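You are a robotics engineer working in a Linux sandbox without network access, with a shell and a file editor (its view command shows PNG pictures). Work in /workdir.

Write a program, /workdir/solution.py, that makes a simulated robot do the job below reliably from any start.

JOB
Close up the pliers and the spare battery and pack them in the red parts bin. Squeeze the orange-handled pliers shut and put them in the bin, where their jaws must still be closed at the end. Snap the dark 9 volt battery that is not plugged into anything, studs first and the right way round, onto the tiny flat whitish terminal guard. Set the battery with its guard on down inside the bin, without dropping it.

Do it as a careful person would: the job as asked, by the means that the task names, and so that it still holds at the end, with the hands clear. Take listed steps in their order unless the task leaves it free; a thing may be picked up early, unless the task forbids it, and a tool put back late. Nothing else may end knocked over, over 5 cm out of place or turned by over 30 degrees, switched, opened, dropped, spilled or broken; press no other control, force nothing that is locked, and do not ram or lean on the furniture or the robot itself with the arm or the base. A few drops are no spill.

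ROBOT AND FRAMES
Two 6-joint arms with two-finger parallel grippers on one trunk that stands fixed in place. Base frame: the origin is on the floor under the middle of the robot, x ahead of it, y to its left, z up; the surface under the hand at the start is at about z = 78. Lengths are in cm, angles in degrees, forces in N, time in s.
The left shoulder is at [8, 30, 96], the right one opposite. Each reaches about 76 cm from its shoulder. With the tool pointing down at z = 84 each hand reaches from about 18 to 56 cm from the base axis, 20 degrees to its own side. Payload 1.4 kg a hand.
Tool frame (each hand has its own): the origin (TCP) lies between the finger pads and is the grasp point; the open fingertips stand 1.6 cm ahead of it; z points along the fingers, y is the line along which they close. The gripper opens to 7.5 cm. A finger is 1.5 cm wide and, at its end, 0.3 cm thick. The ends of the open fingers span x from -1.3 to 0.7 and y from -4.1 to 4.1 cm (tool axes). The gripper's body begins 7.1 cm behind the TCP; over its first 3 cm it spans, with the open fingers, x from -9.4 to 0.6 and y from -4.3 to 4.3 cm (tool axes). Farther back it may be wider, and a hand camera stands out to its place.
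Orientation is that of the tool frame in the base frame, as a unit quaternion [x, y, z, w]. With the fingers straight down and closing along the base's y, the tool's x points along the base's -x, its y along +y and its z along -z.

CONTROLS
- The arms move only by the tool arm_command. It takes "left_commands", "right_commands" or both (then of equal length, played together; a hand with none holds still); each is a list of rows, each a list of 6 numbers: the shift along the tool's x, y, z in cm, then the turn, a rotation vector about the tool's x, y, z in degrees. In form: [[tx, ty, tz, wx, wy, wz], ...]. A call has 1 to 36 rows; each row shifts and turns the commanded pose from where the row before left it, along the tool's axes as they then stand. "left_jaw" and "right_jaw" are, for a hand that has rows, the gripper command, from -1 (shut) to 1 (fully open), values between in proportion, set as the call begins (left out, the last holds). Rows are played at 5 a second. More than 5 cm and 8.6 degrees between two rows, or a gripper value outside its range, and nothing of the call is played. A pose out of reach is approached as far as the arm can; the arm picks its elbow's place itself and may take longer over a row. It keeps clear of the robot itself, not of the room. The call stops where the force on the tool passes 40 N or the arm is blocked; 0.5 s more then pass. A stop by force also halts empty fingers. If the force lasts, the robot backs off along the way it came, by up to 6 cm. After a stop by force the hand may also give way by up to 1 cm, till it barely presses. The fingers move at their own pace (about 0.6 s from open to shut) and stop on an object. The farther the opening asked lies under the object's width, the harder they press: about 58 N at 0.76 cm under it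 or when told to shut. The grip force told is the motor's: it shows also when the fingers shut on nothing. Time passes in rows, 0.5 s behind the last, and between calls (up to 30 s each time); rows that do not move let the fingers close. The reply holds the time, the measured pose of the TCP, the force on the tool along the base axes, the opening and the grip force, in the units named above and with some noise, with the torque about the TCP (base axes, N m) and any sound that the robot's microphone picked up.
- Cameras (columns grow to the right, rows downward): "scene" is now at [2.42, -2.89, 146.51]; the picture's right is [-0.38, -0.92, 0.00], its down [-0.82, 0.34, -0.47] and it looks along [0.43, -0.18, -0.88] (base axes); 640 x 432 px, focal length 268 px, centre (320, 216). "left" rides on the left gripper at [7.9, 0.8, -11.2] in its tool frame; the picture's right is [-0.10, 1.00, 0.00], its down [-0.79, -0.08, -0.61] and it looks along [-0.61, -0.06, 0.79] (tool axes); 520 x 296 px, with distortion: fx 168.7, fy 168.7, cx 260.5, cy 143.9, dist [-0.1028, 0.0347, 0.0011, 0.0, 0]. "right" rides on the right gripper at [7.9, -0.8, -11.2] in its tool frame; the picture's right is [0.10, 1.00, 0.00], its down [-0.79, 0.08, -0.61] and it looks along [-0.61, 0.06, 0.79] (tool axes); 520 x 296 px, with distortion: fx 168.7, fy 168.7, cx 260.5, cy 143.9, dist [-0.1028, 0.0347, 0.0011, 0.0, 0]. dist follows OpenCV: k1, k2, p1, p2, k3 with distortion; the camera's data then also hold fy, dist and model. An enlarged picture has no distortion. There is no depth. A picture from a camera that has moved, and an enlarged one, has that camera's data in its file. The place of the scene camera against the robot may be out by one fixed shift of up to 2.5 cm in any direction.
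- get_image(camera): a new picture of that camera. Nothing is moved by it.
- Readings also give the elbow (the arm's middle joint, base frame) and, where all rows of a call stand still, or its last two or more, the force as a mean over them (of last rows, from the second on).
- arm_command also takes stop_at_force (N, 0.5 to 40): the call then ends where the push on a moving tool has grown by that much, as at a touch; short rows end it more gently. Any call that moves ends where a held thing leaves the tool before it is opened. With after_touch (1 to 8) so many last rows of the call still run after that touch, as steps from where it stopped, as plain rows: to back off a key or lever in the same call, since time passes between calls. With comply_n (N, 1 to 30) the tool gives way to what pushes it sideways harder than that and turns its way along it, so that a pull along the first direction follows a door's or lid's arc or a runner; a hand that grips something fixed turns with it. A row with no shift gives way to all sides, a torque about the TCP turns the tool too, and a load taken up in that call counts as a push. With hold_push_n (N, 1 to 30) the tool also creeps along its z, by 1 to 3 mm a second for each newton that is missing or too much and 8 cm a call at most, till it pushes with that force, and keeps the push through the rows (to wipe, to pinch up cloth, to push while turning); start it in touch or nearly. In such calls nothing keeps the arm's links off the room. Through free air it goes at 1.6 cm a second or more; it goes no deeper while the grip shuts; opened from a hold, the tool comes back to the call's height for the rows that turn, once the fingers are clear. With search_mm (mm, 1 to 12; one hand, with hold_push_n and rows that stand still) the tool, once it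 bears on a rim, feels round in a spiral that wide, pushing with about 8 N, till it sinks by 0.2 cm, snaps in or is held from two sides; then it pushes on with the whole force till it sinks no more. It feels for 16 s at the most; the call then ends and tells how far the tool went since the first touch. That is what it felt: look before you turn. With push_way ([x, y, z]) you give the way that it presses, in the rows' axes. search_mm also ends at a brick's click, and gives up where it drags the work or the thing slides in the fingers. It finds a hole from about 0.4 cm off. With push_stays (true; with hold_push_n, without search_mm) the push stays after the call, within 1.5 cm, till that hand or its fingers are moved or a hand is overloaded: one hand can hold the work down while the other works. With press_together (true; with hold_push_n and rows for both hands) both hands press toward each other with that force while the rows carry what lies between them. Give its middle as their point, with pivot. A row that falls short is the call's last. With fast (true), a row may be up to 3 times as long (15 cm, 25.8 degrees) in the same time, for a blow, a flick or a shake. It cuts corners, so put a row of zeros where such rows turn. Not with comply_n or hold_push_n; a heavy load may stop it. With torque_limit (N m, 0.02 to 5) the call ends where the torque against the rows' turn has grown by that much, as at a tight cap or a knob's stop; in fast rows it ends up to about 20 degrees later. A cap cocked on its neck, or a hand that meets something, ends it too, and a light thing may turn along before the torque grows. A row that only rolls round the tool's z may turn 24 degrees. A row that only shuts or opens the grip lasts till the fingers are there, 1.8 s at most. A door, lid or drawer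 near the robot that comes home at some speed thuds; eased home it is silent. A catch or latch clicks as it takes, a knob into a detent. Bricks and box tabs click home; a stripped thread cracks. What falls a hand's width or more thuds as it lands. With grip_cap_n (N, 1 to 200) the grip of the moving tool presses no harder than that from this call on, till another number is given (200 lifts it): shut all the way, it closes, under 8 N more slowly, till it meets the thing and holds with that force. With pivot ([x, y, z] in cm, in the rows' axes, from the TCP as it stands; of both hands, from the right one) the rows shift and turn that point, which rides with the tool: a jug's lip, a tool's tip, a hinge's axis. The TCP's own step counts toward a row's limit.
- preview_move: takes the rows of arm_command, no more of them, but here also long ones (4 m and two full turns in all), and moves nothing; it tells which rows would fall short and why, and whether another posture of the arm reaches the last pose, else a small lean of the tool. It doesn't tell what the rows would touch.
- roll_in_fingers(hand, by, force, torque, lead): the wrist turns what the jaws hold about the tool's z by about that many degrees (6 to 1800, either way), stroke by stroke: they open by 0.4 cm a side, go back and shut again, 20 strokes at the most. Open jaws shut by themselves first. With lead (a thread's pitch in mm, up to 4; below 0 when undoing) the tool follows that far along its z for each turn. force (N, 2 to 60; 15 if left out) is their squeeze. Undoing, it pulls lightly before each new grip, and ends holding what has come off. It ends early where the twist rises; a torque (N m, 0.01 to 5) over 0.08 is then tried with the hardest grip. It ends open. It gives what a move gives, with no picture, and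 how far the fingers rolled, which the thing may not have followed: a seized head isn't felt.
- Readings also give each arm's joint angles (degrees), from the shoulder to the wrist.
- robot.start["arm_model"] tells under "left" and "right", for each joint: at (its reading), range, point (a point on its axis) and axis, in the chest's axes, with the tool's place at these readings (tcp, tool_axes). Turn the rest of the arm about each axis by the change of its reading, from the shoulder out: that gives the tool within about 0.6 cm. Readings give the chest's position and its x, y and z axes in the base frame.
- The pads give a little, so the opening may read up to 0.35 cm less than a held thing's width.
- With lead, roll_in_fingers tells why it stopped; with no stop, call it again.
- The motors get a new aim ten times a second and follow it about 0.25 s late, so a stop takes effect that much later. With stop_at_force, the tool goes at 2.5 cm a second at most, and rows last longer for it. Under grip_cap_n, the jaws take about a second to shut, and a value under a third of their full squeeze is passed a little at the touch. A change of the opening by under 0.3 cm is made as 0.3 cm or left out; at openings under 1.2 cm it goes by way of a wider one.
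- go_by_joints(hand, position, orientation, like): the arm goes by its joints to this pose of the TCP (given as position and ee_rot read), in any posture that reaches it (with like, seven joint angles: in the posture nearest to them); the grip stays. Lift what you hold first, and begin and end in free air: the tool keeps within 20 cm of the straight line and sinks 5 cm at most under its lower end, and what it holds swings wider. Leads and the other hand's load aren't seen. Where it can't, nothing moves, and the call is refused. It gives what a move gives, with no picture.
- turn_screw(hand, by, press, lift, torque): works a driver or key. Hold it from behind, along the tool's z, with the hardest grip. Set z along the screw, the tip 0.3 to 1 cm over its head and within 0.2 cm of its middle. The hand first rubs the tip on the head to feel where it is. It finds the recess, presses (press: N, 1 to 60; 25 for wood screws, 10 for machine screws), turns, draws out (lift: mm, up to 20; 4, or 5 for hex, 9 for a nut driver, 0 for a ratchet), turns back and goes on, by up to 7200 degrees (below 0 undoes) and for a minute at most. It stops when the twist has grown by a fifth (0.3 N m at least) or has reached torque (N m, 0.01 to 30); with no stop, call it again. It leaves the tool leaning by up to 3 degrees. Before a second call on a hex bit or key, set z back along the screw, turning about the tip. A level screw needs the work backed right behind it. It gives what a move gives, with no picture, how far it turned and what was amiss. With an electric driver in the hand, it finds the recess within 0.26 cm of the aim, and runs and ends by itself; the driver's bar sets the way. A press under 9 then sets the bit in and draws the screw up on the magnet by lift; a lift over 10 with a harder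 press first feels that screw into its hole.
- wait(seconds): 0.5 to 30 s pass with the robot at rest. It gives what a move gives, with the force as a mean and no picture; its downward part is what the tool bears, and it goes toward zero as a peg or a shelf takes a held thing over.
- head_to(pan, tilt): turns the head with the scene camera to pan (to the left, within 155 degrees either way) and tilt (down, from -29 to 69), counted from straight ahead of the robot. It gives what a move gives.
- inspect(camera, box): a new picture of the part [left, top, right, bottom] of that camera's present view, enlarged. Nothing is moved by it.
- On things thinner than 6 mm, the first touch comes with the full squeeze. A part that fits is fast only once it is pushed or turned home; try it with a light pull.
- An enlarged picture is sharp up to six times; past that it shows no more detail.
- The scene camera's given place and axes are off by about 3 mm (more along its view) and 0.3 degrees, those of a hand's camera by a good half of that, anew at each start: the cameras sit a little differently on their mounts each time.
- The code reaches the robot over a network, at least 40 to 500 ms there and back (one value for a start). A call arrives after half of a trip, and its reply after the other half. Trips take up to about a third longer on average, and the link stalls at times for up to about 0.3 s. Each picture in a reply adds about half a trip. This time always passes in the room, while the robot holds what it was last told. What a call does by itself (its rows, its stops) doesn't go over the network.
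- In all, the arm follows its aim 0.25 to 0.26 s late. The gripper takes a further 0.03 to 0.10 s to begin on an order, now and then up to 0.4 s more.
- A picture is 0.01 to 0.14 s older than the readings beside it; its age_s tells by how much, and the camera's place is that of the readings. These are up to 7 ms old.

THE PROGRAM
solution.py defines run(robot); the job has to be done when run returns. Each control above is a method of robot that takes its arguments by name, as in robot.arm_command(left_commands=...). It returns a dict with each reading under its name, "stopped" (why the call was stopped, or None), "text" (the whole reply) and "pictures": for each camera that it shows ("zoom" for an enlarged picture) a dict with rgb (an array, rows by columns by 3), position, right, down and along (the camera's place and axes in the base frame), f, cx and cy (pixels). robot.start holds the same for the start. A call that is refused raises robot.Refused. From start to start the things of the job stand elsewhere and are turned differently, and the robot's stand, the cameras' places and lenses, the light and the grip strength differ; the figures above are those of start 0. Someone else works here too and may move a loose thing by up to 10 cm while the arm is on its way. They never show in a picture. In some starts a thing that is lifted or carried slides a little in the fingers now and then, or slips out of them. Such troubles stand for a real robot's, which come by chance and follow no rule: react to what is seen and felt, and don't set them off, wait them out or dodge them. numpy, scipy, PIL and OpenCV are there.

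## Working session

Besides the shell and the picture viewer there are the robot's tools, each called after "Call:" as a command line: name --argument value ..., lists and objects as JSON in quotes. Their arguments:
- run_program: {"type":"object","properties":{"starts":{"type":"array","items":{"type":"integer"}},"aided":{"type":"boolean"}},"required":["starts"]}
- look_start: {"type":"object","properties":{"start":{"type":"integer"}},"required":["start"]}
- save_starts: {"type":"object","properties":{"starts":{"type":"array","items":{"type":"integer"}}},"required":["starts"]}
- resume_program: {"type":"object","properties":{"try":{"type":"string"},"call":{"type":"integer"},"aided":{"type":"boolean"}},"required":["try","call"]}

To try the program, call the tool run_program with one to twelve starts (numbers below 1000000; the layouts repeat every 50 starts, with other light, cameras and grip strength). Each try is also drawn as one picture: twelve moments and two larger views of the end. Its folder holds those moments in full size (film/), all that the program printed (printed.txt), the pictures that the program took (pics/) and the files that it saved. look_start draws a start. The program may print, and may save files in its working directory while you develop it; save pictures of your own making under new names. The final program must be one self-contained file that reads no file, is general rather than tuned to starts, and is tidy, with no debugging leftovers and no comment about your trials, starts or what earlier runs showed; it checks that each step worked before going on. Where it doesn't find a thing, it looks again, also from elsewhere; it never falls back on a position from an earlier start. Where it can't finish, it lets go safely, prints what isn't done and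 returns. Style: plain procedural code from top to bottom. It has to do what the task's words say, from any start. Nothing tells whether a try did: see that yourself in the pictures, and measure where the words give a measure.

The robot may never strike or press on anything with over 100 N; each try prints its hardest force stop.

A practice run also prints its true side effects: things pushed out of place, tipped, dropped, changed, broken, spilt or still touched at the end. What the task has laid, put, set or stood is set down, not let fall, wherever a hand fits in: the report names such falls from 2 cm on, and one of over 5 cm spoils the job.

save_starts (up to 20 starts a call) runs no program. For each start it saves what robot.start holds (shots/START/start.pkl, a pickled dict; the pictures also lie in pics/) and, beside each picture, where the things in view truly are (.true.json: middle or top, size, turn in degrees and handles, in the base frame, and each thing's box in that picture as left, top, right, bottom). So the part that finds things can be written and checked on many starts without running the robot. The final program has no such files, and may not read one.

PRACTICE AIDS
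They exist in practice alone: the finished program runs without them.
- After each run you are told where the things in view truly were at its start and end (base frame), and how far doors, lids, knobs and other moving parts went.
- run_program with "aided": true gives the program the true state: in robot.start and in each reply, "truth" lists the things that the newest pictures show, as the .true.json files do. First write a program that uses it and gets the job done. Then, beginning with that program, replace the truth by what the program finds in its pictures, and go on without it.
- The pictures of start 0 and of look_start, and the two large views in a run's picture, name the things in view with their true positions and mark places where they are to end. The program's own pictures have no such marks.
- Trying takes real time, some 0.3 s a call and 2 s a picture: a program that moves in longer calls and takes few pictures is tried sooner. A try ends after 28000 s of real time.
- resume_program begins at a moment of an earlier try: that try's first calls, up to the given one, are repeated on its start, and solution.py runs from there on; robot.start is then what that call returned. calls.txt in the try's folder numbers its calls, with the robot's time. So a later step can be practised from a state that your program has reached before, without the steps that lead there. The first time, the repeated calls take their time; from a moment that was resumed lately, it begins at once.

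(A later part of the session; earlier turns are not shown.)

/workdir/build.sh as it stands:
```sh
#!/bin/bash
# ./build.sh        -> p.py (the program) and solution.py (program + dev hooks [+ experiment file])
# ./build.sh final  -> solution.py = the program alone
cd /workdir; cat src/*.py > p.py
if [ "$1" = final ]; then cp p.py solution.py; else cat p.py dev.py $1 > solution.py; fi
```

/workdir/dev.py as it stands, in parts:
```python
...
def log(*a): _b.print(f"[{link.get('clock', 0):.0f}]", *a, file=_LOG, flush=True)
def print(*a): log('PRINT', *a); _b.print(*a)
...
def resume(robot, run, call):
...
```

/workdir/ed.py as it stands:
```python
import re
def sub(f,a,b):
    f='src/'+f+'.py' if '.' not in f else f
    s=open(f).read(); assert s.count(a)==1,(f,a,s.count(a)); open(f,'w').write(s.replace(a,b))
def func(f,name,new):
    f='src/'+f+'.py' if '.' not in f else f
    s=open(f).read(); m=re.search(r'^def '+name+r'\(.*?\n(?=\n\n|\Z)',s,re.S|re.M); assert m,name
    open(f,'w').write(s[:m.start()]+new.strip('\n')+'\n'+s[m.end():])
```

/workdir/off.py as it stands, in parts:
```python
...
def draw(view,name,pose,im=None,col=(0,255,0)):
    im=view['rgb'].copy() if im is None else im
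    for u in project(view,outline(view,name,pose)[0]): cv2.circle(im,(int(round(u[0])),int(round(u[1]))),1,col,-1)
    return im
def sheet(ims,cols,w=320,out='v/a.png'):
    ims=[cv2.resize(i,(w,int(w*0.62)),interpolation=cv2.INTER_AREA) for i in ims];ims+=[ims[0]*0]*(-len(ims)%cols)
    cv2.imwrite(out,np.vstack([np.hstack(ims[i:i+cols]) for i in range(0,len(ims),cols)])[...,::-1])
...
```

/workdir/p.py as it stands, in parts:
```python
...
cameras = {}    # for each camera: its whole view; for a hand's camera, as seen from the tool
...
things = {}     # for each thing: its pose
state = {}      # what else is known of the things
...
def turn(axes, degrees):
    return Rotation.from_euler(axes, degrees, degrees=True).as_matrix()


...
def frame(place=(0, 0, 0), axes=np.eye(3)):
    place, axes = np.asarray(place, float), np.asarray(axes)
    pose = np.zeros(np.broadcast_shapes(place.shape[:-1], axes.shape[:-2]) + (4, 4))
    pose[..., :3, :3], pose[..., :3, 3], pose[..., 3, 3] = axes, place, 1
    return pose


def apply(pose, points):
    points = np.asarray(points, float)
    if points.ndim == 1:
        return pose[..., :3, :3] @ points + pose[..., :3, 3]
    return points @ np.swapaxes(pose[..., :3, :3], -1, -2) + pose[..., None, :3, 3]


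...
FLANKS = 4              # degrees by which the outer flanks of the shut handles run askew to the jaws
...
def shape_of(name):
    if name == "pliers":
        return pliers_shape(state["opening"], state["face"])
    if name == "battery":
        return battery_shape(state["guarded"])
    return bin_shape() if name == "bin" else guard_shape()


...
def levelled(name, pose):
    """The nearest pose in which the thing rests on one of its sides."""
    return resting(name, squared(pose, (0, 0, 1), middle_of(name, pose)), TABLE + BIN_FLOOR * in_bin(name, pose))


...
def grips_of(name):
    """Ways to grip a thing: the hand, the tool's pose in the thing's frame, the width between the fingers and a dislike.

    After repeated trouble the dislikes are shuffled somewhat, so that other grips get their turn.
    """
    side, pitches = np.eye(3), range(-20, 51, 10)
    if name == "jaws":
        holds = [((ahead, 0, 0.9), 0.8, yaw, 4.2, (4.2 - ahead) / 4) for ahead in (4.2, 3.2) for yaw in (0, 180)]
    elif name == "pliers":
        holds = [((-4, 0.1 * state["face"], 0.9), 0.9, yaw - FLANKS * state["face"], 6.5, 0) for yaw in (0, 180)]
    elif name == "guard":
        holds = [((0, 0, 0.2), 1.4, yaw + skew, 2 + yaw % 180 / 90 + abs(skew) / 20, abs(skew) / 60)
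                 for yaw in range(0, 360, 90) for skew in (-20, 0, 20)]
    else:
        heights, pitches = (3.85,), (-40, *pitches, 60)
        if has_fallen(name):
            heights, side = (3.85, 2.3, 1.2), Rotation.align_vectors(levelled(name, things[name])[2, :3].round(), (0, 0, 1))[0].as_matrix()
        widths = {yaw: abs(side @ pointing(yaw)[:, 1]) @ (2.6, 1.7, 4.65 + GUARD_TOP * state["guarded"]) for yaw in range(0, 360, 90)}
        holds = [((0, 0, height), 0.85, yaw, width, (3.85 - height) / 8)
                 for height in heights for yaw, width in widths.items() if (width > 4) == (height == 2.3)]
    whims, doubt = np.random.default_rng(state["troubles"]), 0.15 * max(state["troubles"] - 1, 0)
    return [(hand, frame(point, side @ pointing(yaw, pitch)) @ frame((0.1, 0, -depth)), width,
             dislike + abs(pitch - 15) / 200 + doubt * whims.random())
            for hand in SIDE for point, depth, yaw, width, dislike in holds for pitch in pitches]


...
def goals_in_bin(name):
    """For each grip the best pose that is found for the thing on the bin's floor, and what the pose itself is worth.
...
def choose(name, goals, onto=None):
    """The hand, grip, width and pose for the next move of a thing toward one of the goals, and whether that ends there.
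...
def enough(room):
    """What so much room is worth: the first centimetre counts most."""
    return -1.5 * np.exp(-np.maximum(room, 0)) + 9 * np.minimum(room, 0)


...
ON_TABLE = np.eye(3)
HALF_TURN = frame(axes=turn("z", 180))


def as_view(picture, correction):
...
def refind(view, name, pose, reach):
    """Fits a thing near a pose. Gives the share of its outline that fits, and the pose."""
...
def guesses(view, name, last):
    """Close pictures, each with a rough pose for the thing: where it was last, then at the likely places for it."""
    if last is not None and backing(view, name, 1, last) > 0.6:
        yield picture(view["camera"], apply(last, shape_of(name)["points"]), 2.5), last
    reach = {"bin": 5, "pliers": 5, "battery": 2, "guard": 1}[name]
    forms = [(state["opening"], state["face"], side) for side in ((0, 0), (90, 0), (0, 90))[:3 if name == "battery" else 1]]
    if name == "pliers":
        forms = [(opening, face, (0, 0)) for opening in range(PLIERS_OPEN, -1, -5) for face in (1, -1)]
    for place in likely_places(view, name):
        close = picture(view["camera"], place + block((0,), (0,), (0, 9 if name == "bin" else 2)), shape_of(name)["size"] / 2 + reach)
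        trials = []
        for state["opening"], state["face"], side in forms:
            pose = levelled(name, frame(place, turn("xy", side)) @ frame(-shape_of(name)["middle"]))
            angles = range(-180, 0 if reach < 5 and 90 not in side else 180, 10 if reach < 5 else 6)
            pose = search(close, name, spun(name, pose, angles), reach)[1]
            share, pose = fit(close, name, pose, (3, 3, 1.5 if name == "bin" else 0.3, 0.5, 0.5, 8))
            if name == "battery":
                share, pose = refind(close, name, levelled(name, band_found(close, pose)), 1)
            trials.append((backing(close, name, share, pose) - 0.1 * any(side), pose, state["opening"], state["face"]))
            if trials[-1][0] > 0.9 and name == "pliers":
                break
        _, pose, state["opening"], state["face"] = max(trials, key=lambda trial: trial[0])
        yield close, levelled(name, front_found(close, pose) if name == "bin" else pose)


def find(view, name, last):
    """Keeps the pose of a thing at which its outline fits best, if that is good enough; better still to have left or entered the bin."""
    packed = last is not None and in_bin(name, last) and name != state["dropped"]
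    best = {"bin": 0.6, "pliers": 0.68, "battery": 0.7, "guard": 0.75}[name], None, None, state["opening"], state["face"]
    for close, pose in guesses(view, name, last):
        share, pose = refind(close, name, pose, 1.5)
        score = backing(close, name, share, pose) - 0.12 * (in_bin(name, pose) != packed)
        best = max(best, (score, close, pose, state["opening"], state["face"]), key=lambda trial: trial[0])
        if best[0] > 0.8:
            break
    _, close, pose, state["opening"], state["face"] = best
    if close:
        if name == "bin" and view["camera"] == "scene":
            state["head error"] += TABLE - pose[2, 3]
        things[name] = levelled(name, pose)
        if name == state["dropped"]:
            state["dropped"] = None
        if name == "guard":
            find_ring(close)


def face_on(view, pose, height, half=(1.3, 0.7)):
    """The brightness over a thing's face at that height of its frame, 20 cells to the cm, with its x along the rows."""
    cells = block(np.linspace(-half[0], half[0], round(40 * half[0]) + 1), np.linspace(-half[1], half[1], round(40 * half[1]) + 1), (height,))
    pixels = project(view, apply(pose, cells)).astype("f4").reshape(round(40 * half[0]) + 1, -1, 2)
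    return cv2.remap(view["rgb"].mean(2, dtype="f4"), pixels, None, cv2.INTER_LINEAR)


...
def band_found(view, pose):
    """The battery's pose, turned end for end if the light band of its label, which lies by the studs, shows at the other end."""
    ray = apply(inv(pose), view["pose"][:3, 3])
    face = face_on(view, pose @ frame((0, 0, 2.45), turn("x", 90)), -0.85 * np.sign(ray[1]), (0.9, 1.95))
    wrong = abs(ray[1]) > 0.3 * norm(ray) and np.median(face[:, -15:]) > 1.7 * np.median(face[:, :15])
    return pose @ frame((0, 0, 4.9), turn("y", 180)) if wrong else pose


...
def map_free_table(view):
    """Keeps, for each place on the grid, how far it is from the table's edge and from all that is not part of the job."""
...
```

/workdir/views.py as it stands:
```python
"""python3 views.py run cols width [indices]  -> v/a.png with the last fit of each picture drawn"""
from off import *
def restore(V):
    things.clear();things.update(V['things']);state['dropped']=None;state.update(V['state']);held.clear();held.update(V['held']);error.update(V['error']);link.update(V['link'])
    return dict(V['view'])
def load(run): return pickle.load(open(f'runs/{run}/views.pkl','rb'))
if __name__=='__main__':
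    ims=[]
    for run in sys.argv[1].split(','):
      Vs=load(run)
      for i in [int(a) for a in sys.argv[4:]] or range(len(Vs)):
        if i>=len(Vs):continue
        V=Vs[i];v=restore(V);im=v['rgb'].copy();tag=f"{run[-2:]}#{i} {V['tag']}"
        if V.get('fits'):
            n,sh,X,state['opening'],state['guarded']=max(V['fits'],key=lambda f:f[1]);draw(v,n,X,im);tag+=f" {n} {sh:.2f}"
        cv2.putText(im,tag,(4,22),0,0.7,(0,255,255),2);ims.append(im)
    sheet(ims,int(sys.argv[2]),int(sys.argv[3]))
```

Call:
run_program --starts '[105,114,122,112]' --aided true

```text
start 105: the program ran to its end; ended at 3425 s after 2969 calls; force stops 0; side effects: none; picture: runs/038_start105/film.png
truly, at the start (base frame, cm): pliers handle middle [46.7, -23.1, 78.9], turned to 30.0 degrees (shut 0.0, open 30.0); orange combination pliers middle [48.9, -28.1, 78.9], turned -150.0 degrees; battery terminal guard middle [44.9, 9.8, 78.3], turned 46.0 degrees; spare 9 volt battery middle [58.0, 20.0, 80.3], turned -90.0 degrees; short red wire middle [64.5, -26.6, 78.2], turned -116.0 degrees; red parts bin middle [59.5, -4.9, 84.2], turned 8.0 degrees; cream surface socket middle [74.9, 30.8, 80.0], turned -84.0 degrees; light blue cable middle [77.6, -35.9, 78.8]; white cable middle [80.4, -40.0, 79.2]; tall blue housing middle [66.5, 63.5, 81.2], turned -104.0 degrees
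truly, at the end (base frame, cm): 
truly, parts that move: pliers handle turns from 0 (shut) to 30 (open) degrees: 30 at the start, 0 to 30 on the way, 0 at the end; earth terminal screw turns from 0 (shut) to 540 (open) degrees: 0 at the start, 0 to 0 on the way, 0 at the end; white switch first rocker turns from -7 (shut) to 7 (open) degrees: -7 at the start, -7 to -7 on the way, -7 at the end; white switch second rocker turns from -7 (shut) to 7 (open) degrees: 7 at the start, 7 to 7 on the way, 7 at the end; white switch third rocker turns from -7 (shut) to 7 (open) degrees: 7 at the start, 7 to 7 on the way, 7 at the end
scenario {'todo': ['battery'], 'at': 0.6}
Trouble: the pliers cannot be seen in the expected place.
Trouble: the battery slipped out of the fingers.
Trouble: the battery could not be brought into place.
Trouble: the battery could not be brought into place.
Trouble: the battery could not be brought into place.
Trouble: the battery could not be brought into place.
Trouble: the battery could not be brought into place.
Trouble: the battery could not be brought into place.
Trouble: the battery could not be brought into place.
Trouble: the battery could not be brought into place.
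Trouble: the battery could not be brought into place.
Trouble: the battery could not be brought into place.
Trouble: the battery could not be brought into place.
Trouble: the battery could not be brought into place.
Trouble: the battery could not be brought into place.
Trouble: the battery could not be brought into place.
Trouble: the battery could not be brought into place.
Trouble: the battery could not be brought into place.
Trouble: the battery could not be brought into place.
Not done: the guard is not on the battery; the battery is not packed.

start 114: the program ran to its end; ended at 797 s after 721 calls; force stops 0; side effects: none; picture: runs/038_start114/film.png
truly, at the start (base frame, cm): pliers handle middle [37.9, -11.8, 78.9], turned to 30.0 degrees (shut 0.0, open 30.0); orange combination pliers middle [43.2, -13.1, 78.9], turned -98.0 degrees; battery terminal guard middle [38.5, 16.9, 78.3], turned 139.0 degrees; spare 9 volt battery middle [58.0, 20.0, 80.3], turned -90.0 degrees; short red wire middle [64.5, -26.6, 78.2], turned -116.0 degrees; red parts bin middle [60.0, -7.0, 84.2], turned 0.0 degrees; cream surface socket middle [74.9, 30.8, 80.0], turned -84.0 degrees; light blue cable middle [77.6, -35.9, 78.8]; white cable middle [80.4, -40.0, 79.2]; tall blue housing middle [66.5, 63.5, 81.2], turned -104.0 degrees; clear-handled screwdriver middle [78.4, -5.5, 78.8], turned 17.0 degrees
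truly, at the end (base frame, cm): pliers handle middle [64.8, -5.8, 79.3], turned to -0.0 degrees (shut 0.0, open 30.0); orange combination pliers middle [62.0, -7.4, 79.3], turned -98.0 degrees; battery terminal guard middle [58.4, -13.0, 78.7], turned -90.0 degrees; tall blue housing middle [66.5, 63.5, 81.2], turned -104.0 degrees; red parts bin middle [60.3, -7.0, 84.2], turned 1.0 degrees; cream surface socket middle [74.9, 30.8, 80.0], turned -84.0 degrees
truly, parts that move: pliers handle turns from 0 (shut) to 30 (open) degrees: 30 at the start, -0 to 30 on the way, -0 at the end; white switch first rocker turns from -7 (shut) to 7 (open) degrees: -7 at the start, -7 to -7 on the way, -7 at the end; white switch third rocker turns from -7 (shut) to 7 (open) degrees: 7 at the start, 7 to 7 on the way, 7 at the end; white switch second rocker turns from -7 (shut) to 7 (open) degrees: 7 at the start, 7 to 7 on the way, 7 at the end
scenario {'todo': ['pliers', 'battery'], 'at': 0.3}
Trouble: the pliers slipped out of the fingers.
Trouble: the battery slipped out of the fingers.
Done.

start 122: the program ran to its end; ended at 254 s after 292 calls; force stops 0; side effects: pliers was dropped, not set down; orange combination pliers was let fall 14 cm into its place; picture: runs/038_start122/film.png
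truly, at the start (base frame, cm): pliers handle middle [32.0, -14.5, 78.9], turned to 30.0 degrees (shut 0.0, open 30.0); orange combination pliers middle [37.4, -15.5, 78.9], turned -95.0 degrees; battery terminal guard middle [43.0, 4.3, 78.3], turned 51.0 degrees; spare 9 volt battery middle [53.0, 20.0, 80.3], turned -90.0 degrees; short red wire middle [59.5, -26.6, 78.2], turned -116.0 degrees; red parts bin middle [55.0, -7.0, 84.2], turned 0.0 degrees; cream surface socket middle [69.9, 30.8, 80.0], turned -84.0 degrees; light blue cable middle [72.6, -35.9, 78.8]; white cable middle [75.4, -40.0, 79.2]; clear-handled screwdriver middle [73.4, -5.5, 78.8], turned 17.0 degrees; white switch third rocker middle [70.0, 4.2, 80.4], turned to 7.0 degrees (shut -7.0, open 7.0); tall blue housing middle [61.5, 63.5, 81.2], turned -104.0 degrees; white switch second rocker middle [71.9, 4.1, 80.4], turned to 7.0 degrees (shut -7.0, open 7.0); white triple switch middle [71.9, 4.1, 79.2], turned -93.0 degrees; dark blue cable middle [80.2, -41.0, 78.3]; white switch first rocker middle [73.9, 4.0, 80.4], turned to -7.0 degrees (shut -7.0, open 7.0)
truly, at the end (base frame, cm): pliers handle middle [45.1, -15.5, 78.9], turned to 0.0 degrees (shut 0.0, open 30.0); orange combination pliers middle [44.1, -18.5, 78.9], turned -58.0 degrees; battery terminal guard middle [43.0, 4.3, 78.3], turned 51.0 degrees; spare 9 volt battery middle [53.0, 20.0, 80.3], turned -90.0 degrees; cream surface socket middle [69.9, 30.8, 80.0], turned -84.0 degrees; tall blue housing middle [61.5, 63.5, 81.2], turned -104.0 degrees; red parts bin middle [55.7, -6.9, 84.3], turned 2.0 degrees; light blue cable middle [72.6, -35.9, 78.8]; white cable middle [75.4, -40.0, 79.2]
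truly, parts that move: pliers handle turns from 0 (shut) to 30 (open) degrees: 30 at the start, -0 to 30 on the way, 0 at the end; white switch third rocker turns from -7 (shut) to 7 (open) degrees: 7 at the start, 7 to 7 on the way, 7 at the end; white switch second rocker turns from -7 (shut) to 7 (open) degrees: 7 at the start, 7 to 7 on the way, 7 at the end; white switch first rocker turns from -7 (shut) to 7 (open) degrees: -7 at the start, -7 to -7 on the way, -7 at the end
scenario {'todo': ['pliers', 'battery'], 'at': 0.6}
Trouble: the pliers slipped out of the fingers.
Trouble: no hand has room to move the pliers.
Trouble: no hand has room to move the pliers.
Trouble: no hand has room to move the pliers.
Trouble: no hand has room to move the pliers.
Trouble: no hand has room to move the pliers.
Trouble: no hand has room to move the pliers.
Trouble: no hand has room to move the pliers.
Trouble: no hand has room to move the pliers.
Trouble: no hand has room to move the pliers.
Trouble: no hand has room to move the pliers.
Trouble: no hand has room to move the pliers.
Trouble: no hand has room to move the pliers.
Trouble: no hand has room to move the pliers.
Trouble: no hand has room to move the pliers.
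Trouble: no hand has room to move the pliers.
Trouble: no hand has room to move the pliers.
Trouble: no hand has room to move the pliers.
Trouble: no hand has room to move the pliers.
Trouble: no hand has room to move the pliers.
Not done: the pliers are not packed shut; the guard is not on the battery; the battery is not packed.

start 112: the program ran to its end; ended at 602 s after 579 calls; force stops 0; side effects: none; picture: runs/038_start112/film.png
truly, at the start (base frame, cm): pliers handle middle [31.6, -23.2, 78.9], turned to 30.0 degrees (shut 0.0, open 30.0); orange combination pliers middle [37.0, -22.7, 78.9], turned -79.0 degrees; battery terminal guard middle [36.8, 5.4, 78.3], turned -140.0 degrees; spare 9 volt battery middle [53.0, 20.0, 80.3], turned -90.0 degrees; short red wire middle [59.5, -26.6, 78.2], turned -116.0 degrees; red parts bin middle [53.4, -11.2, 84.2], turned 178.0 degrees; cream surface socket middle [69.9, 30.8, 80.0], turned -84.0 degrees; light blue cable middle [72.6, -35.9, 78.8]; white cable middle [75.4, -40.0, 79.2]; clear-handled screwdriver middle [73.4, -5.5, 78.8], turned 17.0 degrees; tall blue housing middle [61.5, 63.5, 81.2], turned -104.0 degrees; white switch third rocker middle [70.0, 4.2, 80.4], turned to 7.0 degrees (shut -7.0, open 7.0); white switch second rocker middle [71.9, 4.1, 80.4], turned to 7.0 degrees (shut -7.0, open 7.0); white triple switch middle [71.9, 4.1, 79.2], turned -93.0 degrees; single-stripped white lead middle [71.5, -1.3, 78.2], turned -168.0 degrees; dark blue cable middle [80.2, -41.0, 78.3]
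truly, at the end (base frame, cm): pliers handle middle [53.1, -10.5, 79.3], turned to -0.0 degrees (shut 0.0, open 30.0); orange combination pliers middle [55.9, -12.0, 79.3], turned -80.0 degrees; battery terminal guard middle [49.0, -14.6, 78.7], turned -91.0 degrees; red parts bin middle [53.3, -11.2, 84.2], turned 178.0 degrees; cream surface socket middle [69.9, 30.8, 80.0], turned -84.0 degrees; tall blue housing middle [61.5, 63.5, 81.2], turned -104.0 degrees; light blue cable middle [72.6, -35.9, 78.8]; white cable middle [75.4, -40.0, 79.2]
truly, parts that move: pliers handle turns from 0 (shut) to 30 (open) degrees: 30 at the start, -0 to 30 on the way, -0 at the end; white switch third rocker turns from -7 (shut) to 7 (open) degrees: 7 at the start, 7 to 7 on the way, 7 at the end; white switch second rocker turns from -7 (shut) to 7 (open) degrees: 7 at the start, 7 to 7 on the way, 7 at the end; white switch first rocker turns from -7 (shut) to 7 (open) degrees: -7 at the start, -7 to -7 on the way, -7 at the end
scenario {'todo': ['battery+'], 'at': 0.9}
Trouble: the battery slipped out of the fingers.
Trouble: the battery cannot be seen in the expected place.
Done.
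```

```bash
cd /workdir && grep -E "DROP|PRINT|find -> battery|choose ->|check_grip|look ->" runs/038_start105/log.txt | cut -c1-230 | awk '/DROP/{f=1} f' | head -44; grep -E "DROP|PRINT|find -> (pl|bin)" runs/038_start122/log.txt | cut -c1-200 | awk '/DROP/{f=1} f' | head -5; python3 - <<'E'
from views import *
Vs=load('038_start105');t0=[float(l.split(']')[0][1:]) for l in open('runs/038_start105/log.txt') if 'DROP' in l][0]
ims=[]
for i,V in enumerate(Vs):
    if V['link']['clock']>t0 and V['held'] and len(ims)<7 and V['tag']!='scene' and not any(f[0]=='bin' for f in V.get('fits',[])):
        v=restore(V);im=draw(v,'battery',things['battery']);cv2.putText(im,f"{i} {V['link']['clock']:.0f}",(4,22),0,0.8,(0,255,255),2);ims.append(im)
Vs=load('038_start122');V=[V for V in Vs if any(f[0]=='pliers' for f in V.get('fits',[])) and V['tag']=='scene'][-1];ims.append(V['view']['rgb'])
sheet(ims,4,450)
E
```

```text
[299] DROP battery [ 42.83  -5.84 100.52] y-48.2 t66.9
[304] PRINT Trouble: the battery slipped out of the fingers.
[311] find -> battery [52.72 -7.25 79.3 ] y69.3 t90.0 share 0.89 open 0 head 0.07 TRUE [50.0, -6.4, 79.3] y10.0 t90
[351] choose -> battery right width 1.7000000000000006 grip z [ 0.64  0.   -0.77] goal [48. -9. 78.] y-30.0 t0.0 final True
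[372] look -> right battery [53.09 -6.91 79.3 ] y-149.8 t90.0 err [-0.65 -0.92  0.3 ] [-1.56 -1.82  2.04] TRUE [50.0, -6.4, 79.3] y10.0 t90
[376] look -> right battery [52.68 -6.72 79.3 ] y158.0 t90.0 err [-0.65 -0.92  0.37] [-1.69 -1.86  2.05] TRUE [50.0, -6.4, 79.3] y10.0 t90
[389] check_grip -> slid 0.19 gap 1.64 in tool [-2.68 -0.04  3.64] now [52.57 -6.72 83.37] y0.6 t90.3 TRUE [50.0, -6.5, 83.1] y-141.0 t90
[389] choose -> battery right width 1.64 grip z [ 0.65  0.   -0.76] goal [45. -6. 78.] y-30.0 t0.0 final True
[406] check_grip -> slid 0.00 gap 1.64 in tool [-2.68 -0.04  3.64] now [45.03 -6.   82.12] y-30.1 t0.4 TRUE [45.7, -5.3, 84.8] y-31.0 t178
[429] look -> right battery [45.   -6.09 78.  ] y-29.3 t0.0 err [-0.72 -0.48  0.72] [-0.96 -0.74  2.73] TRUE [45.5, -5.3, 80.3] y-30.0 t180
[429] choose -> battery left width 1.7 grip z [ 0.64  0.   -0.77] goal [39. -6. 78.] y-90.0 t0.0 final False
[453] look -> left battery [45.51 -6.44 78.  ] y-30.6 t0.0 err [-0.56 -1.73  0.55] [-0.66 -2.23 -1.44] TRUE [45.5, -5.3, 80.3] y-30.0 t180
[457] look -> left battery [45.56 -6.59 78.  ] y-30.3 t0.0 err [-0.57 -1.68  0.68] [-1.2  -2.32 -1.43] TRUE [45.5, -5.3, 80.3] y-30.0 t180
[470] check_grip -> slid 0.22 gap 1.64 in tool [2.22 0.13 3.56] now [45.52 -6.39 82.01] y-30.5 t0.4 TRUE [45.7, -5.2, 84.1] y-29.0 t179
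[470] choose -> battery left width 1.64 grip z [ 0.64 -0.   -0.77] goal [39. -6. 78.] y-90.0 t0.0 final False
[484] check_grip -> slid 0.20 gap 1.64 in tool [2.32 0.2  3.41] now [43.9   8.07 84.69] y-9.7 t85.5 TRUE [44.8, 11.5, 84.8] y-8.0 t95
[486] choose -> battery left width 1.64 grip z [ 0.64 -0.01 -0.77] goal [48. 12. 78.] y-60.0 t0.0 final False
[501] check_grip -> slid 0.30 gap 1.64 in tool [2.16 0.05 3.63] now [ 38.19 -28.43  89.59] y-27.2 t100.7 TRUE [39.7, -24.7, 88.5] y-26.0 t80
[504] choose -> battery left width 1.64 grip z [ 0.64 -0.   -0.77] goal [ 36. -12.  78.] y-120.0 t0.0 final False
[512] check_grip -> slid 0.17 gap 1.64 in tool [2.29 0.16 3.62] now [ 37.82 -24.01  91.56] y-11.1 t87.8 TRUE [38.7, -20.1, 91.2] y-10.0 t92
[514] choose -> battery left width 1.64 grip z [ 0.64 -0.01 -0.77] goal [ 36. -12.  78.] y-120.0 t0.0 final False
[522] check_grip -> slid 0.33 gap 1.64 in tool [2.13 0.2  3.35] now [ 38.   -27.67  91.92] y-17.9 t78.2 TRUE [39.7, -24.6, 91.6] y-16.0 t103
[525] choose -> battery left width 1.64 grip z [ 0.63 -0.   -0.77] goal [ 36. -12.  78.] y-120.0 t0.0 final False
[531] check_grip -> slid 0.25 gap 1.64 in tool [2.18 0.21 3.6 ] now [ 40.03 -26.23  89.44] y-14.1 t82.3 TRUE [41.1, -22.8, 89.1] y-13.0 t99
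[534] choose -> battery left width 1.64 grip z [ 0.63 -0.   -0.77] goal [ 36. -12.  78.] y-120.0 t0.0 final False
[546] check_grip -> slid 0.27 gap 1.64 in tool [2.39 0.19 3.45] now [43.88  0.04 87.16] y-13.2 t95.2 TRUE [44.5, 3.7, 86.8] y-12.0 t85
[548] choose -> battery left width 1.64 grip z [ 0.63 -0.   -0.78] goal [39.  3. 78.] y-120.0 t0.0 final False
[560] check_grip -> slid 0.20 gap 1.64 in tool [2.25 0.17 3.6 ] now [ 40.37 -30.34  90.51] y-10.8 t88.7 TRUE [41.3, -26.4, 89.9] y-10.0 t92
[563] choose -> battery left width 1.64 grip z [ 0.63 -0.01 -0.78] goal [ 36. -12.  78.] y-120.0 t0.0 final False
[570] check_grip -> slid 0.11 gap 1.64 in tool [2.25 0.16 3.7 ] now [ 39.94 -18.05  90.43] y-15.2 t83.6 TRUE [41.0, -14.5, 90.3] y-15.0 t97
[574] choose -> battery left width 1.64 grip z [ 0.63 -0.   -0.78] goal [ 36. -12.  78.] y-120.0 t0.0 final False
[583] check_grip -> slid 0.38 gap 1.64 in tool [2.33 0.2  3.34] now [40.02  2.16 87.03] y-5.5 t90.2 TRUE [40.4, 5.7, 86.6] y-3.0 t90
[586] choose -> battery left width 1.64 grip z [ 0.62 -0.   -0.78] goal [39.  3. 78.] y-120.0 t0.0 final False
[597] check_grip -> slid 0.16 gap 1.64 in tool [2.27 0.18 3.48] now [ 38.11 -18.18  85.6 ] y-8.7 t79.7 TRUE [39.5, -14.6, 85.5] y-8.0 t100
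[600] choose -> battery left width 1.64 grip z [ 0.62 -0.   -0.78] goal [ 36. -12.  78.] y-120.0 t0.0 final False
[609] check_grip -> slid 0.04 gap 1.64 in tool [2.26 0.19 3.52] now [ 37.87 -10.01  86.38] y-20.7 t91.7 TRUE [38.9, -6.5, 86.2] y-21.0 t88
[612] PRINT Trouble: the battery could not be brought into place.
[621] choose -> battery left width 1.64 grip z [ 0.62 -0.01 -0.79] goal [36. 21. 78.] y0.0 t0.0 final True
[627] check_grip -> slid 0.16 gap 1.64 in tool [2.25 0.09 3.41] now [36.06 20.64 81.93] y-0.2 t0.9 TRUE [36.6, 20.9, 83.6] y-1.0 t178
[646] look -> left battery [36.2  20.92 78.  ] y-0.7 t0.0 err [-0.62 -0.46  0.83] [-0.42 -2.85 -0.21] TRUE [36.7, 21.1, 80.3] y0.0 t180
[646] choose -> battery left width 2.6000000000000005 grip z [ 0.    0.34 -0.94] goal [41.68  8.95 78.6 ] y-119.4 t0.0 final True
[660] look -> left battery [36.2  20.92 78.  ] y-0.7 t0.0 err [-0.32 -0.23  0.21] [-1.16 -2.46 -0.54] TRUE [36.7, 21.1, 80.3] y0.0 t180
[662] look -> left battery [36.2  20.98 78.  ] y-0.8 t0.0 err [-0.31 -0.2   0.19] [-1.39 -2.37 -0.53] TRUE [36.7, 21.1, 80.3] y0.0 t180
[675] check_grip -> slid 0.17 gap 2.54 in tool [1.02 0.09 4.23] now [35.87 21.01 81.95] y-1.1 t0.3 TRUE [36.4, 21.0, 84.2] y-1.0 t179
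[89] DROP pliers [ 40.29 -24.33  94.33] y-84.6 t24.9
[94] PRINT Trouble: the pliers slipped out of the fingers.
[99] find -> bin [57.07 -7.9  78.  ] y1.9 t0.0 share 0.96 open 0 head -0.70 TRUE [55.7, -6.9, 84.3] y2.0 t0
[99] find -> pliers [ 48.14 -22.14  78.  ] y-57.2 t0.0 share 0.93 open 0 head -0.70 TRUE [44.1, -18.5, 78.9] y-58.0 t180 pivot [47.4, -21.4, 78.9] open 0.0
[99] PRINT Trouble: no hand has room to move the pliers.
```

View /workdir/v/a.png

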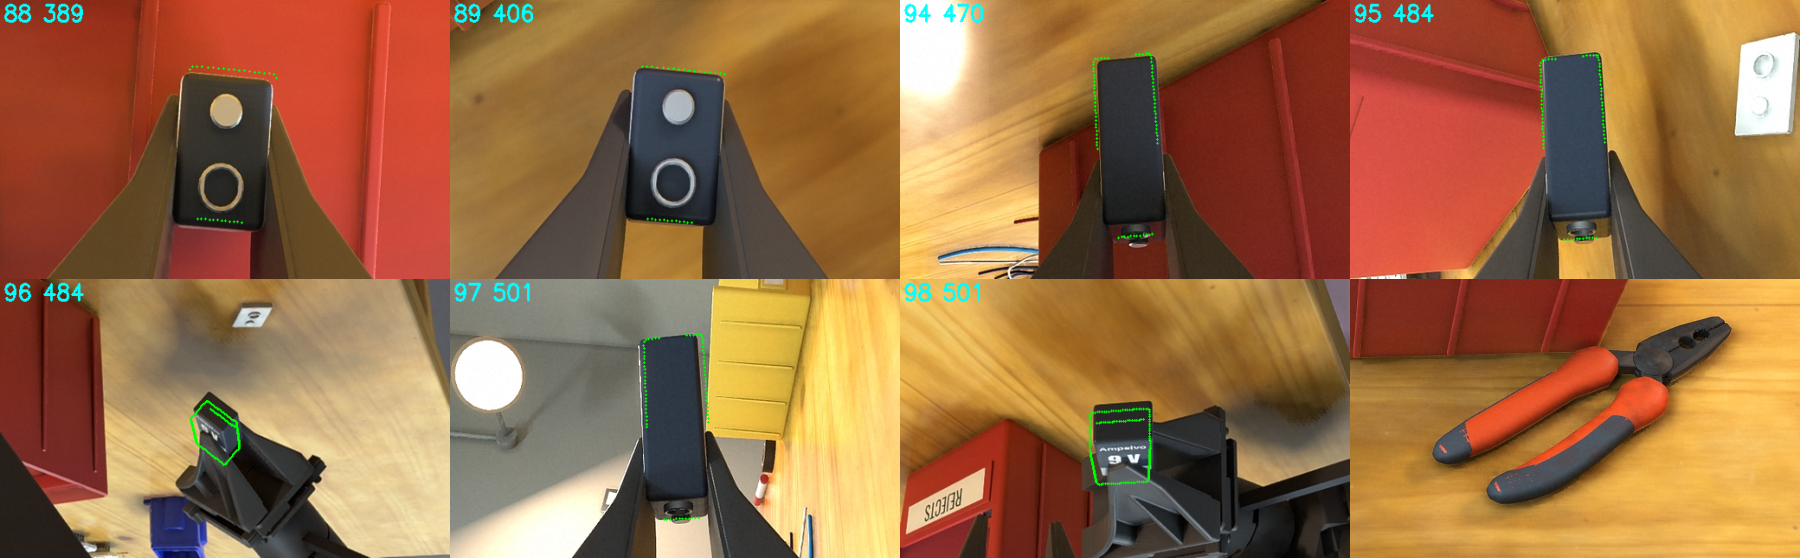

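```bash
cd /workdir && cat > /tmp/e7.py <<'E'
import sys; sys.path.insert(0,'/workdir')
from ed import *
func('c_sight','band_found','''def band_shows(view, pose):
    """Whether the light band of the battery's label, which lies by the studs, is seen at the end where the pose has it."""
    ray = apply(inv(pose), view["pose"][:3, 3])
    face = face_on(view, pose @ frame((0, 0, 2.45), turn("x", 90)), -0.85 * np.sign(ray[1]), (0.9, 1.95))
    return abs(ray[1]) > 0.3 * norm(ray) and np.median(face[:, :15]) > 1.6 * np.median(face[:, -15:])
''')
sub('c_sight','''                share, pose = refind(close, name, levelled(name, band_found(close, pose)), 1)
''','''                share, pose = refind(close, name, levelled(name, pose @ END_FOR_END if band_shows(close, pose @ END_FOR_END) else pose), 1)
''')
sub('c_sight','''HALF_TURN = frame(axes=turn("z", 180))
''','''HALF_TURN = frame(axes=turn("z", 180))
END_FOR_END = frame((0, 0, 4.9), turn("y", 180))    # of the battery
''')
sub('c_sight','''        best = max(best, (score, close''','''        if name == "battery" and pose[2, 2] < 0.7 and not band_shows(close, pose):
            continue
        best = max(best, (score, close''')
sub('c_sight','''    """Keeps the pose of a thing at which its outline fits best, if that is good enough; better still to have left or entered the bin."""''',
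'''    """Keeps the pose of a thing at which its outline fits best, if that is good enough.

    It has to fit better for the thing to have left or entered the bin. A lying battery has to show which end is which.
    """''')
sub('b_plan','''yaw - FLANKS * state["face"], 6.5, 0) for yaw in (0, 180)]
''','''yaw - FLANKS * state["face"], 6.5, 0) for yaw in (0, 180)]
        holds += [((0.8, 0, 0.9), 0.8, yaw, 3.1, 1.5) for yaw in (0, 180) if state["troubles"] > 1]
''')
sub('f_job','''    if name == "pliers":
        pose = pose @ turned''','''    if name == "pliers" and width > 5:
        pose = pose @ turned''')
E
python3 /tmp/e7.py && ./build.sh && python3 t78.py | grep start && python3 - <<'E'
from views import *
Vs=load('038_start122')
V=[V for V in Vs if not V.get('fits') and V['tag']=='scene' and 'pliers' in V['things']][-1]
v=restore(V);cameras['scene']=v;map_free_table(v);state['troubles']=2
t=time.time();m=choose('pliers',goals_in_bin('pliers'));print(m[0],m[1][:3,2],m[1][:3,3],m[2],m[3][:3,3],m[4],time.time()-t)
print([ (V['call'],V['link']['clock']) for V in Vs if 95<V['link']['clock']<110])
Vs=load('038_start105');print([ (V['call'],V['link']['clock']) for V in Vs if 300<V['link']['clock']<320])
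E
```

```text
036_start101 63 0.82 (array([ 46. , -19.7,  78.8]), array([ 0.9,  0.5, -0. ])) [45.7, -18.0, 78.9] 118.0 90 0.7
036_start105 54 0.86 (array([44.1, 17.8, 78.8]), array([ 0.4,  0.9, -0. ])) [44.1, 18.9, 78.9] -23.0 90 0.7
036_start105 68 0.85 (array([44.1, 17.8, 78.8]), array([0.4, 0.9, 0. ])) [44.1, 18.9, 78.9] -23.0 90 0.7
036_start122 49 0.85 (array([42.2, 11.2, 78.8]), array([0.1, 1. , 0. ])) [40.7, 12.1, 78.9] -6.0 90 0.7
036_start122 83 0.85 (array([42.2, 11.2, 78.8]), array([0.1, 1. , 0. ])) [40.7, 12.1, 78.9] -6.0 90 0.7
036_start100 66 0.87 (array([43.8, 36.2, 79. ]), array([-0.9, -0.4, -0. ])) [42.3, 34.6, 78.9] 112.0 91 0.8
036_start100 4 0.93 (array([49.5, 21.5, 80.3]), array([-0., -0.,  1.])) [48.0, 20.0, 80.3] -90.0 0 1.0
036_start114 83 0.95 (array([58.5, 13.4, 78.8]), array([ 0.2, -1. , -0. ])) [57.6, 14.5, 78.9] 9.0 90 0.7
036_start112 51 0 None [29.2, 26.5, 79.4] 38.0 92 1.1
right [-0.2  0.  -1. ] [0.8 0.  1.7] 3.1 [ 58.7 -12.4  80.6] True 2.8638997077941895
[(84, 99.2), (85, 99.2), (86, 99.2), (87, 99.2), (88, 99.2), (89, 99.2), (90, 99.2), (91, 99.2), (92, 99.2), (93, 99.2), (94, 99.2), (95, 99.2), (96, 99.2), (97, 99.2), (98, 99.2), (99, 99.2), (100, 99.2), (101, 99.2), (102, 99.2), (103, 99.2), (104, 99.2), (105, 99.2)]
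[(282, 311.1), (283, 311.1), (284, 311.1), (285, 311.1), (286, 311.1), (287, 311.1), (288, 311.1), (289, 311.1), (290, 311.1)]
```

```bash
cd /workdir && cat > x_res.py <<'E'
def begin(robot):
    resume(robot, *_R)
    state.setdefault('dropped', None)
E
(cat x_res.py; echo "_R = ('038_start122', 100)") > /tmp/x.py && ./build.sh /tmp/x.py; sed -n '80,86p' runs/038_start122/calls.txt | cut -c1-120; sed -n '278,284p' runs/038_start105/calls.txt | cut -c1-120
```

```text
80 93.9 s arm_command
81 96.0 s arm_command
82 98.3 s arm_command
83 99.2 s arm_command
84 99.4 s inspect
85 99.6 s inspect
86 99.9 s inspect
278 305.9 s arm_command
279 307.9 s arm_command
280 309.9 s arm_command
281 311.1 s arm_command
282 311.3 s inspect
283 311.5 s inspect
284 311.7 s inspect
```

Call:
resume_program --try "038_start122" --call 100 --aided true

```text
start 122: the program ran to its end; ended at 629 s after 443 calls; force stops 0; side effects: none; picture: runs/039_start122/film.png
truly, at the start (base frame, cm): pliers handle middle [32.0, -14.5, 78.9], turned to 30.0 degrees (shut 0.0, open 30.0); orange combination pliers middle [37.4, -15.5, 78.9], turned -95.0 degrees; battery terminal guard middle [43.0, 4.3, 78.3], turned 51.0 degrees; spare 9 volt battery middle [53.0, 20.0, 80.3], turned -90.0 degrees; short red wire middle [59.5, -26.6, 78.2], turned -116.0 degrees; red parts bin middle [55.0, -7.0, 84.2], turned 0.0 degrees; cream surface socket middle [69.9, 30.8, 80.0], turned -84.0 degrees; light blue cable middle [72.6, -35.9, 78.8]; white cable middle [75.4, -40.0, 79.2]; clear-handled screwdriver middle [73.4, -5.5, 78.8], turned 17.0 degrees; white switch third rocker middle [70.0, 4.2, 80.4], turned to 7.0 degrees (shut -7.0, open 7.0); tall blue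 housing middle [61.5, 63.5, 81.2], turned -104.0 degrees; white switch second rocker middle [71.9, 4.1, 80.4], turned to 7.0 degrees (shut -7.0, open 7.0); white triple switch middle [71.9, 4.1, 79.2], turned -93.0 degrees; dark blue cable middle [80.2, -41.0, 78.3]; white switch first rocker middle [73.9, 4.0, 80.4], turned to -7.0 degrees (shut -7.0, open 7.0)
truly, at the end (base frame, cm): pliers handle middle [57.1, -5.5, 79.3], turned to 0.0 degrees (shut 0.0, open 30.0); orange combination pliers middle [54.7, -7.6, 79.3], turned -87.0 degrees; battery terminal guard middle [54.0, -14.3, 79.4], turned -83.0 degrees; spare 9 volt battery middle [51.6, -14.6, 79.3], turned -83.0 degrees; cream surface socket middle [69.9, 30.8, 80.0], turned -84.0 degrees; tall blue housing middle [61.5, 63.5, 81.2], turned -104.0 degrees; red parts bin middle [55.8, -6.9, 84.2], turned 2.0 degrees; light blue cable middle [72.6, -35.9, 78.8]; white cable middle [75.4, -40.0, 79.2]
truly, parts that move: pliers handle turns from 0 (shut) to 30 (open) degrees: 30 at the start, -0 to 30 on the way, 0 at the end; white switch third rocker turns from -7 (shut) to 7 (open) degrees: 7 at the start, 7 to 7 on the way, 7 at the end; white switch second rocker turns from -7 (shut) to 7 (open) degrees: 7 at the start, 7 to 7 on the way, 7 at the end; white switch first rocker turns from -7 (shut) to 7 (open) degrees: -7 at the start, -7 to -7 on the way, -7 at the end
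Done.
```

```bash
cd /workdir && grep -E "PRINT|find -> |choose ->|check_grip|lower ->|!!|check_guard" runs/039_start122/log.txt | cut -c1-220 | tail -32
```

```text
[322] choose -> guard left width 1.94 grip z [ 0.34  0.   -0.94] goal [39.  6. 78.] y-120.0 t0.0 final True
[338] check_grip -> slid 0.10 gap 1.94 in tool [-0.52  0.11  1.97] now [39.08  6.2  82.09] y-119.6 t0.3 TRUE [37.9, 7.1, 82.7] y-119.0 t1
[352] lower -> left height -0.37 off [ 0.   -0.13 -0.32] [-0.39  0.22 -0.01] F [-0.5, 0.5, 0.9]
[362] choose -> battery left width 2.6000000000000005 grip z [ 0.    0.34 -0.94] goal [38.85  5.88 78.6 ] y-119.8 t0.0 final True
[384] lower -> left height 0.05 off [0.   0.08 0.05] [-0.03  0.02 -0.13] F [0.3, -1.5, 1.3]
[390] check_grip -> slid 0.17 gap 2.54 in tool [1.28 0.04 4.48] now [54.55 19.28 81.99] y-90.6 t1.1 TRUE [53.0, 20.2, 84.3] y-91.0 t1
[390] choose -> battery left width 2.54 grip z [-0.02  0.35 -0.94] goal [38.85  5.88 78.6 ] y-119.8 t0.0 final True
[404] check_grip -> slid 0.04 gap 2.54 in tool [1.31 0.03 4.46] now [ 33.95 -26.08  95.9 ] y-30.0 t88.2 TRUE [33.6, -22.7, 95.4] y-30.0 t88
[407] choose -> battery left width 2.54 grip z [-0.02  0.36 -0.93] goal [38.85  5.88 78.6 ] y-119.8 t0.0 final True
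[416] check_grip -> slid 0.10 gap 2.54 in tool [1.31 0.1  4.52] now [38.96  6.09 82.5 ] y-120.1 t0.5 TRUE [37.3, 7.4, 84.8] y-120.0 t1
[430] lower -> left height -0.36 off [ 0.08 -0.09 -0.28] [-0.13 -0.29  0.21] F [-1.8, 2.1, 2.2]
[439]   !! arm_command 298 None snap
[449] check_grip -> slid 0.07 gap 2.54 in tool [1.28 0.07 4.49] now [38.85  5.83 82.22] y-120.4 t2.9 TRUE [37.2, 7.2, 84.6] y-120.0 t2
[449] check_guard -> True [('guard', np.float64(0.13)), ('guard', np.float64(0.79))]
[455] find -> bin [57.11 -7.9  78.  ] y2.0 t0.0 share 0.99 open 0 head -0.67 TRUE [55.8, -6.9, 84.2] y2.0 t0
[455] choose -> battery left width 2.54 grip z [-0.01  0.37 -0.93] goal [36.  12.  78.4] y-60.0 t0.0 final False
[470] check_grip -> slid 0.16 gap 2.54 in tool [1.37 0.19 4.52] now [35.99 12.19 82.16] y-59.9 t0.9 TRUE [35.2, 12.9, 84.3] y-59.0 t2
[485] lower -> left height 0.03 off [ 0.09 -0.03  0.07] [-0.1  -0.21 -0.11] F [-4.7, 3.2, 3.2]
[492] choose -> battery right width 2.6000000000000005 grip z [ 0.    0.34 -0.94] goal [ 54.14 -15.02  79.02] y-89.3 t8.0 final True
[530] lower -> right height -0.23 off [-0.03  0.02 -0.23] [-0.02 -0.05  0.03] F [-0.6, -0.9, 0.4]
[537] check_grip -> slid 0.25 gap 2.54 in tool [1.15 0.23 4.23] now [36.19 11.88 82.62] y-60.0 t0.4 TRUE [35.4, 12.6, 84.9] y-59.0 t0
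[537] choose -> battery right width 2.54 grip z [ 0.    0.34 -0.94] goal [ 54.68 -14.76  78.96] y-86.1 t6.5 final True
[552] check_grip -> slid 0.00 gap 2.51 in tool [1.15 0.23 4.23] now [ 54.82 -14.57  83.06] y-85.7 t6.1 TRUE [54.3, -13.6, 85.7] y-85.0 t6
[568] lower -> right height 0.71 off [0.03 0.15 0.9 ] [ 0.15 -0.1   0.23] F [-12.2, -4.7, -0.2]
[582] find -> bin [57.1  -7.89 78.  ] y2.0 t0.0 share 0.99 open 0 head -0.67 TRUE [55.8, -6.9, 84.2] y2.0 t0
[582] find -> pliers None share 0.00 open 0 head -0.67 TRUE [54.7, -7.6, 79.3] y-87.0 t180 pivot [56.2, -11.8, 79.3] open 0.0
[582] find -> battery None share 0.32 open 0 head -0.67 TRUE [51.6, -14.6, 79.3] y-83.0 t91
[593] find -> pliers None share 0.63 open 0 head -0.67 TRUE [54.7, -7.6, 79.3] y-87.0 t180 pivot [56.2, -11.8, 79.3] open 0.0
[593] find -> battery None share 0.22 open 0 head -0.67 TRUE [51.6, -14.6, 79.3] y-83.0 t91
[618] find -> pliers None share 0.00 open 0 head -0.67 TRUE [54.7, -7.6, 79.3] y-87.0 t180 pivot [56.2, -11.8, 79.3] open 0.0
[618] find -> battery None share 0.54 open 0 head -0.67 TRUE [51.6, -14.6, 79.3] y-83.0 t91
[629] PRINT Done.
```

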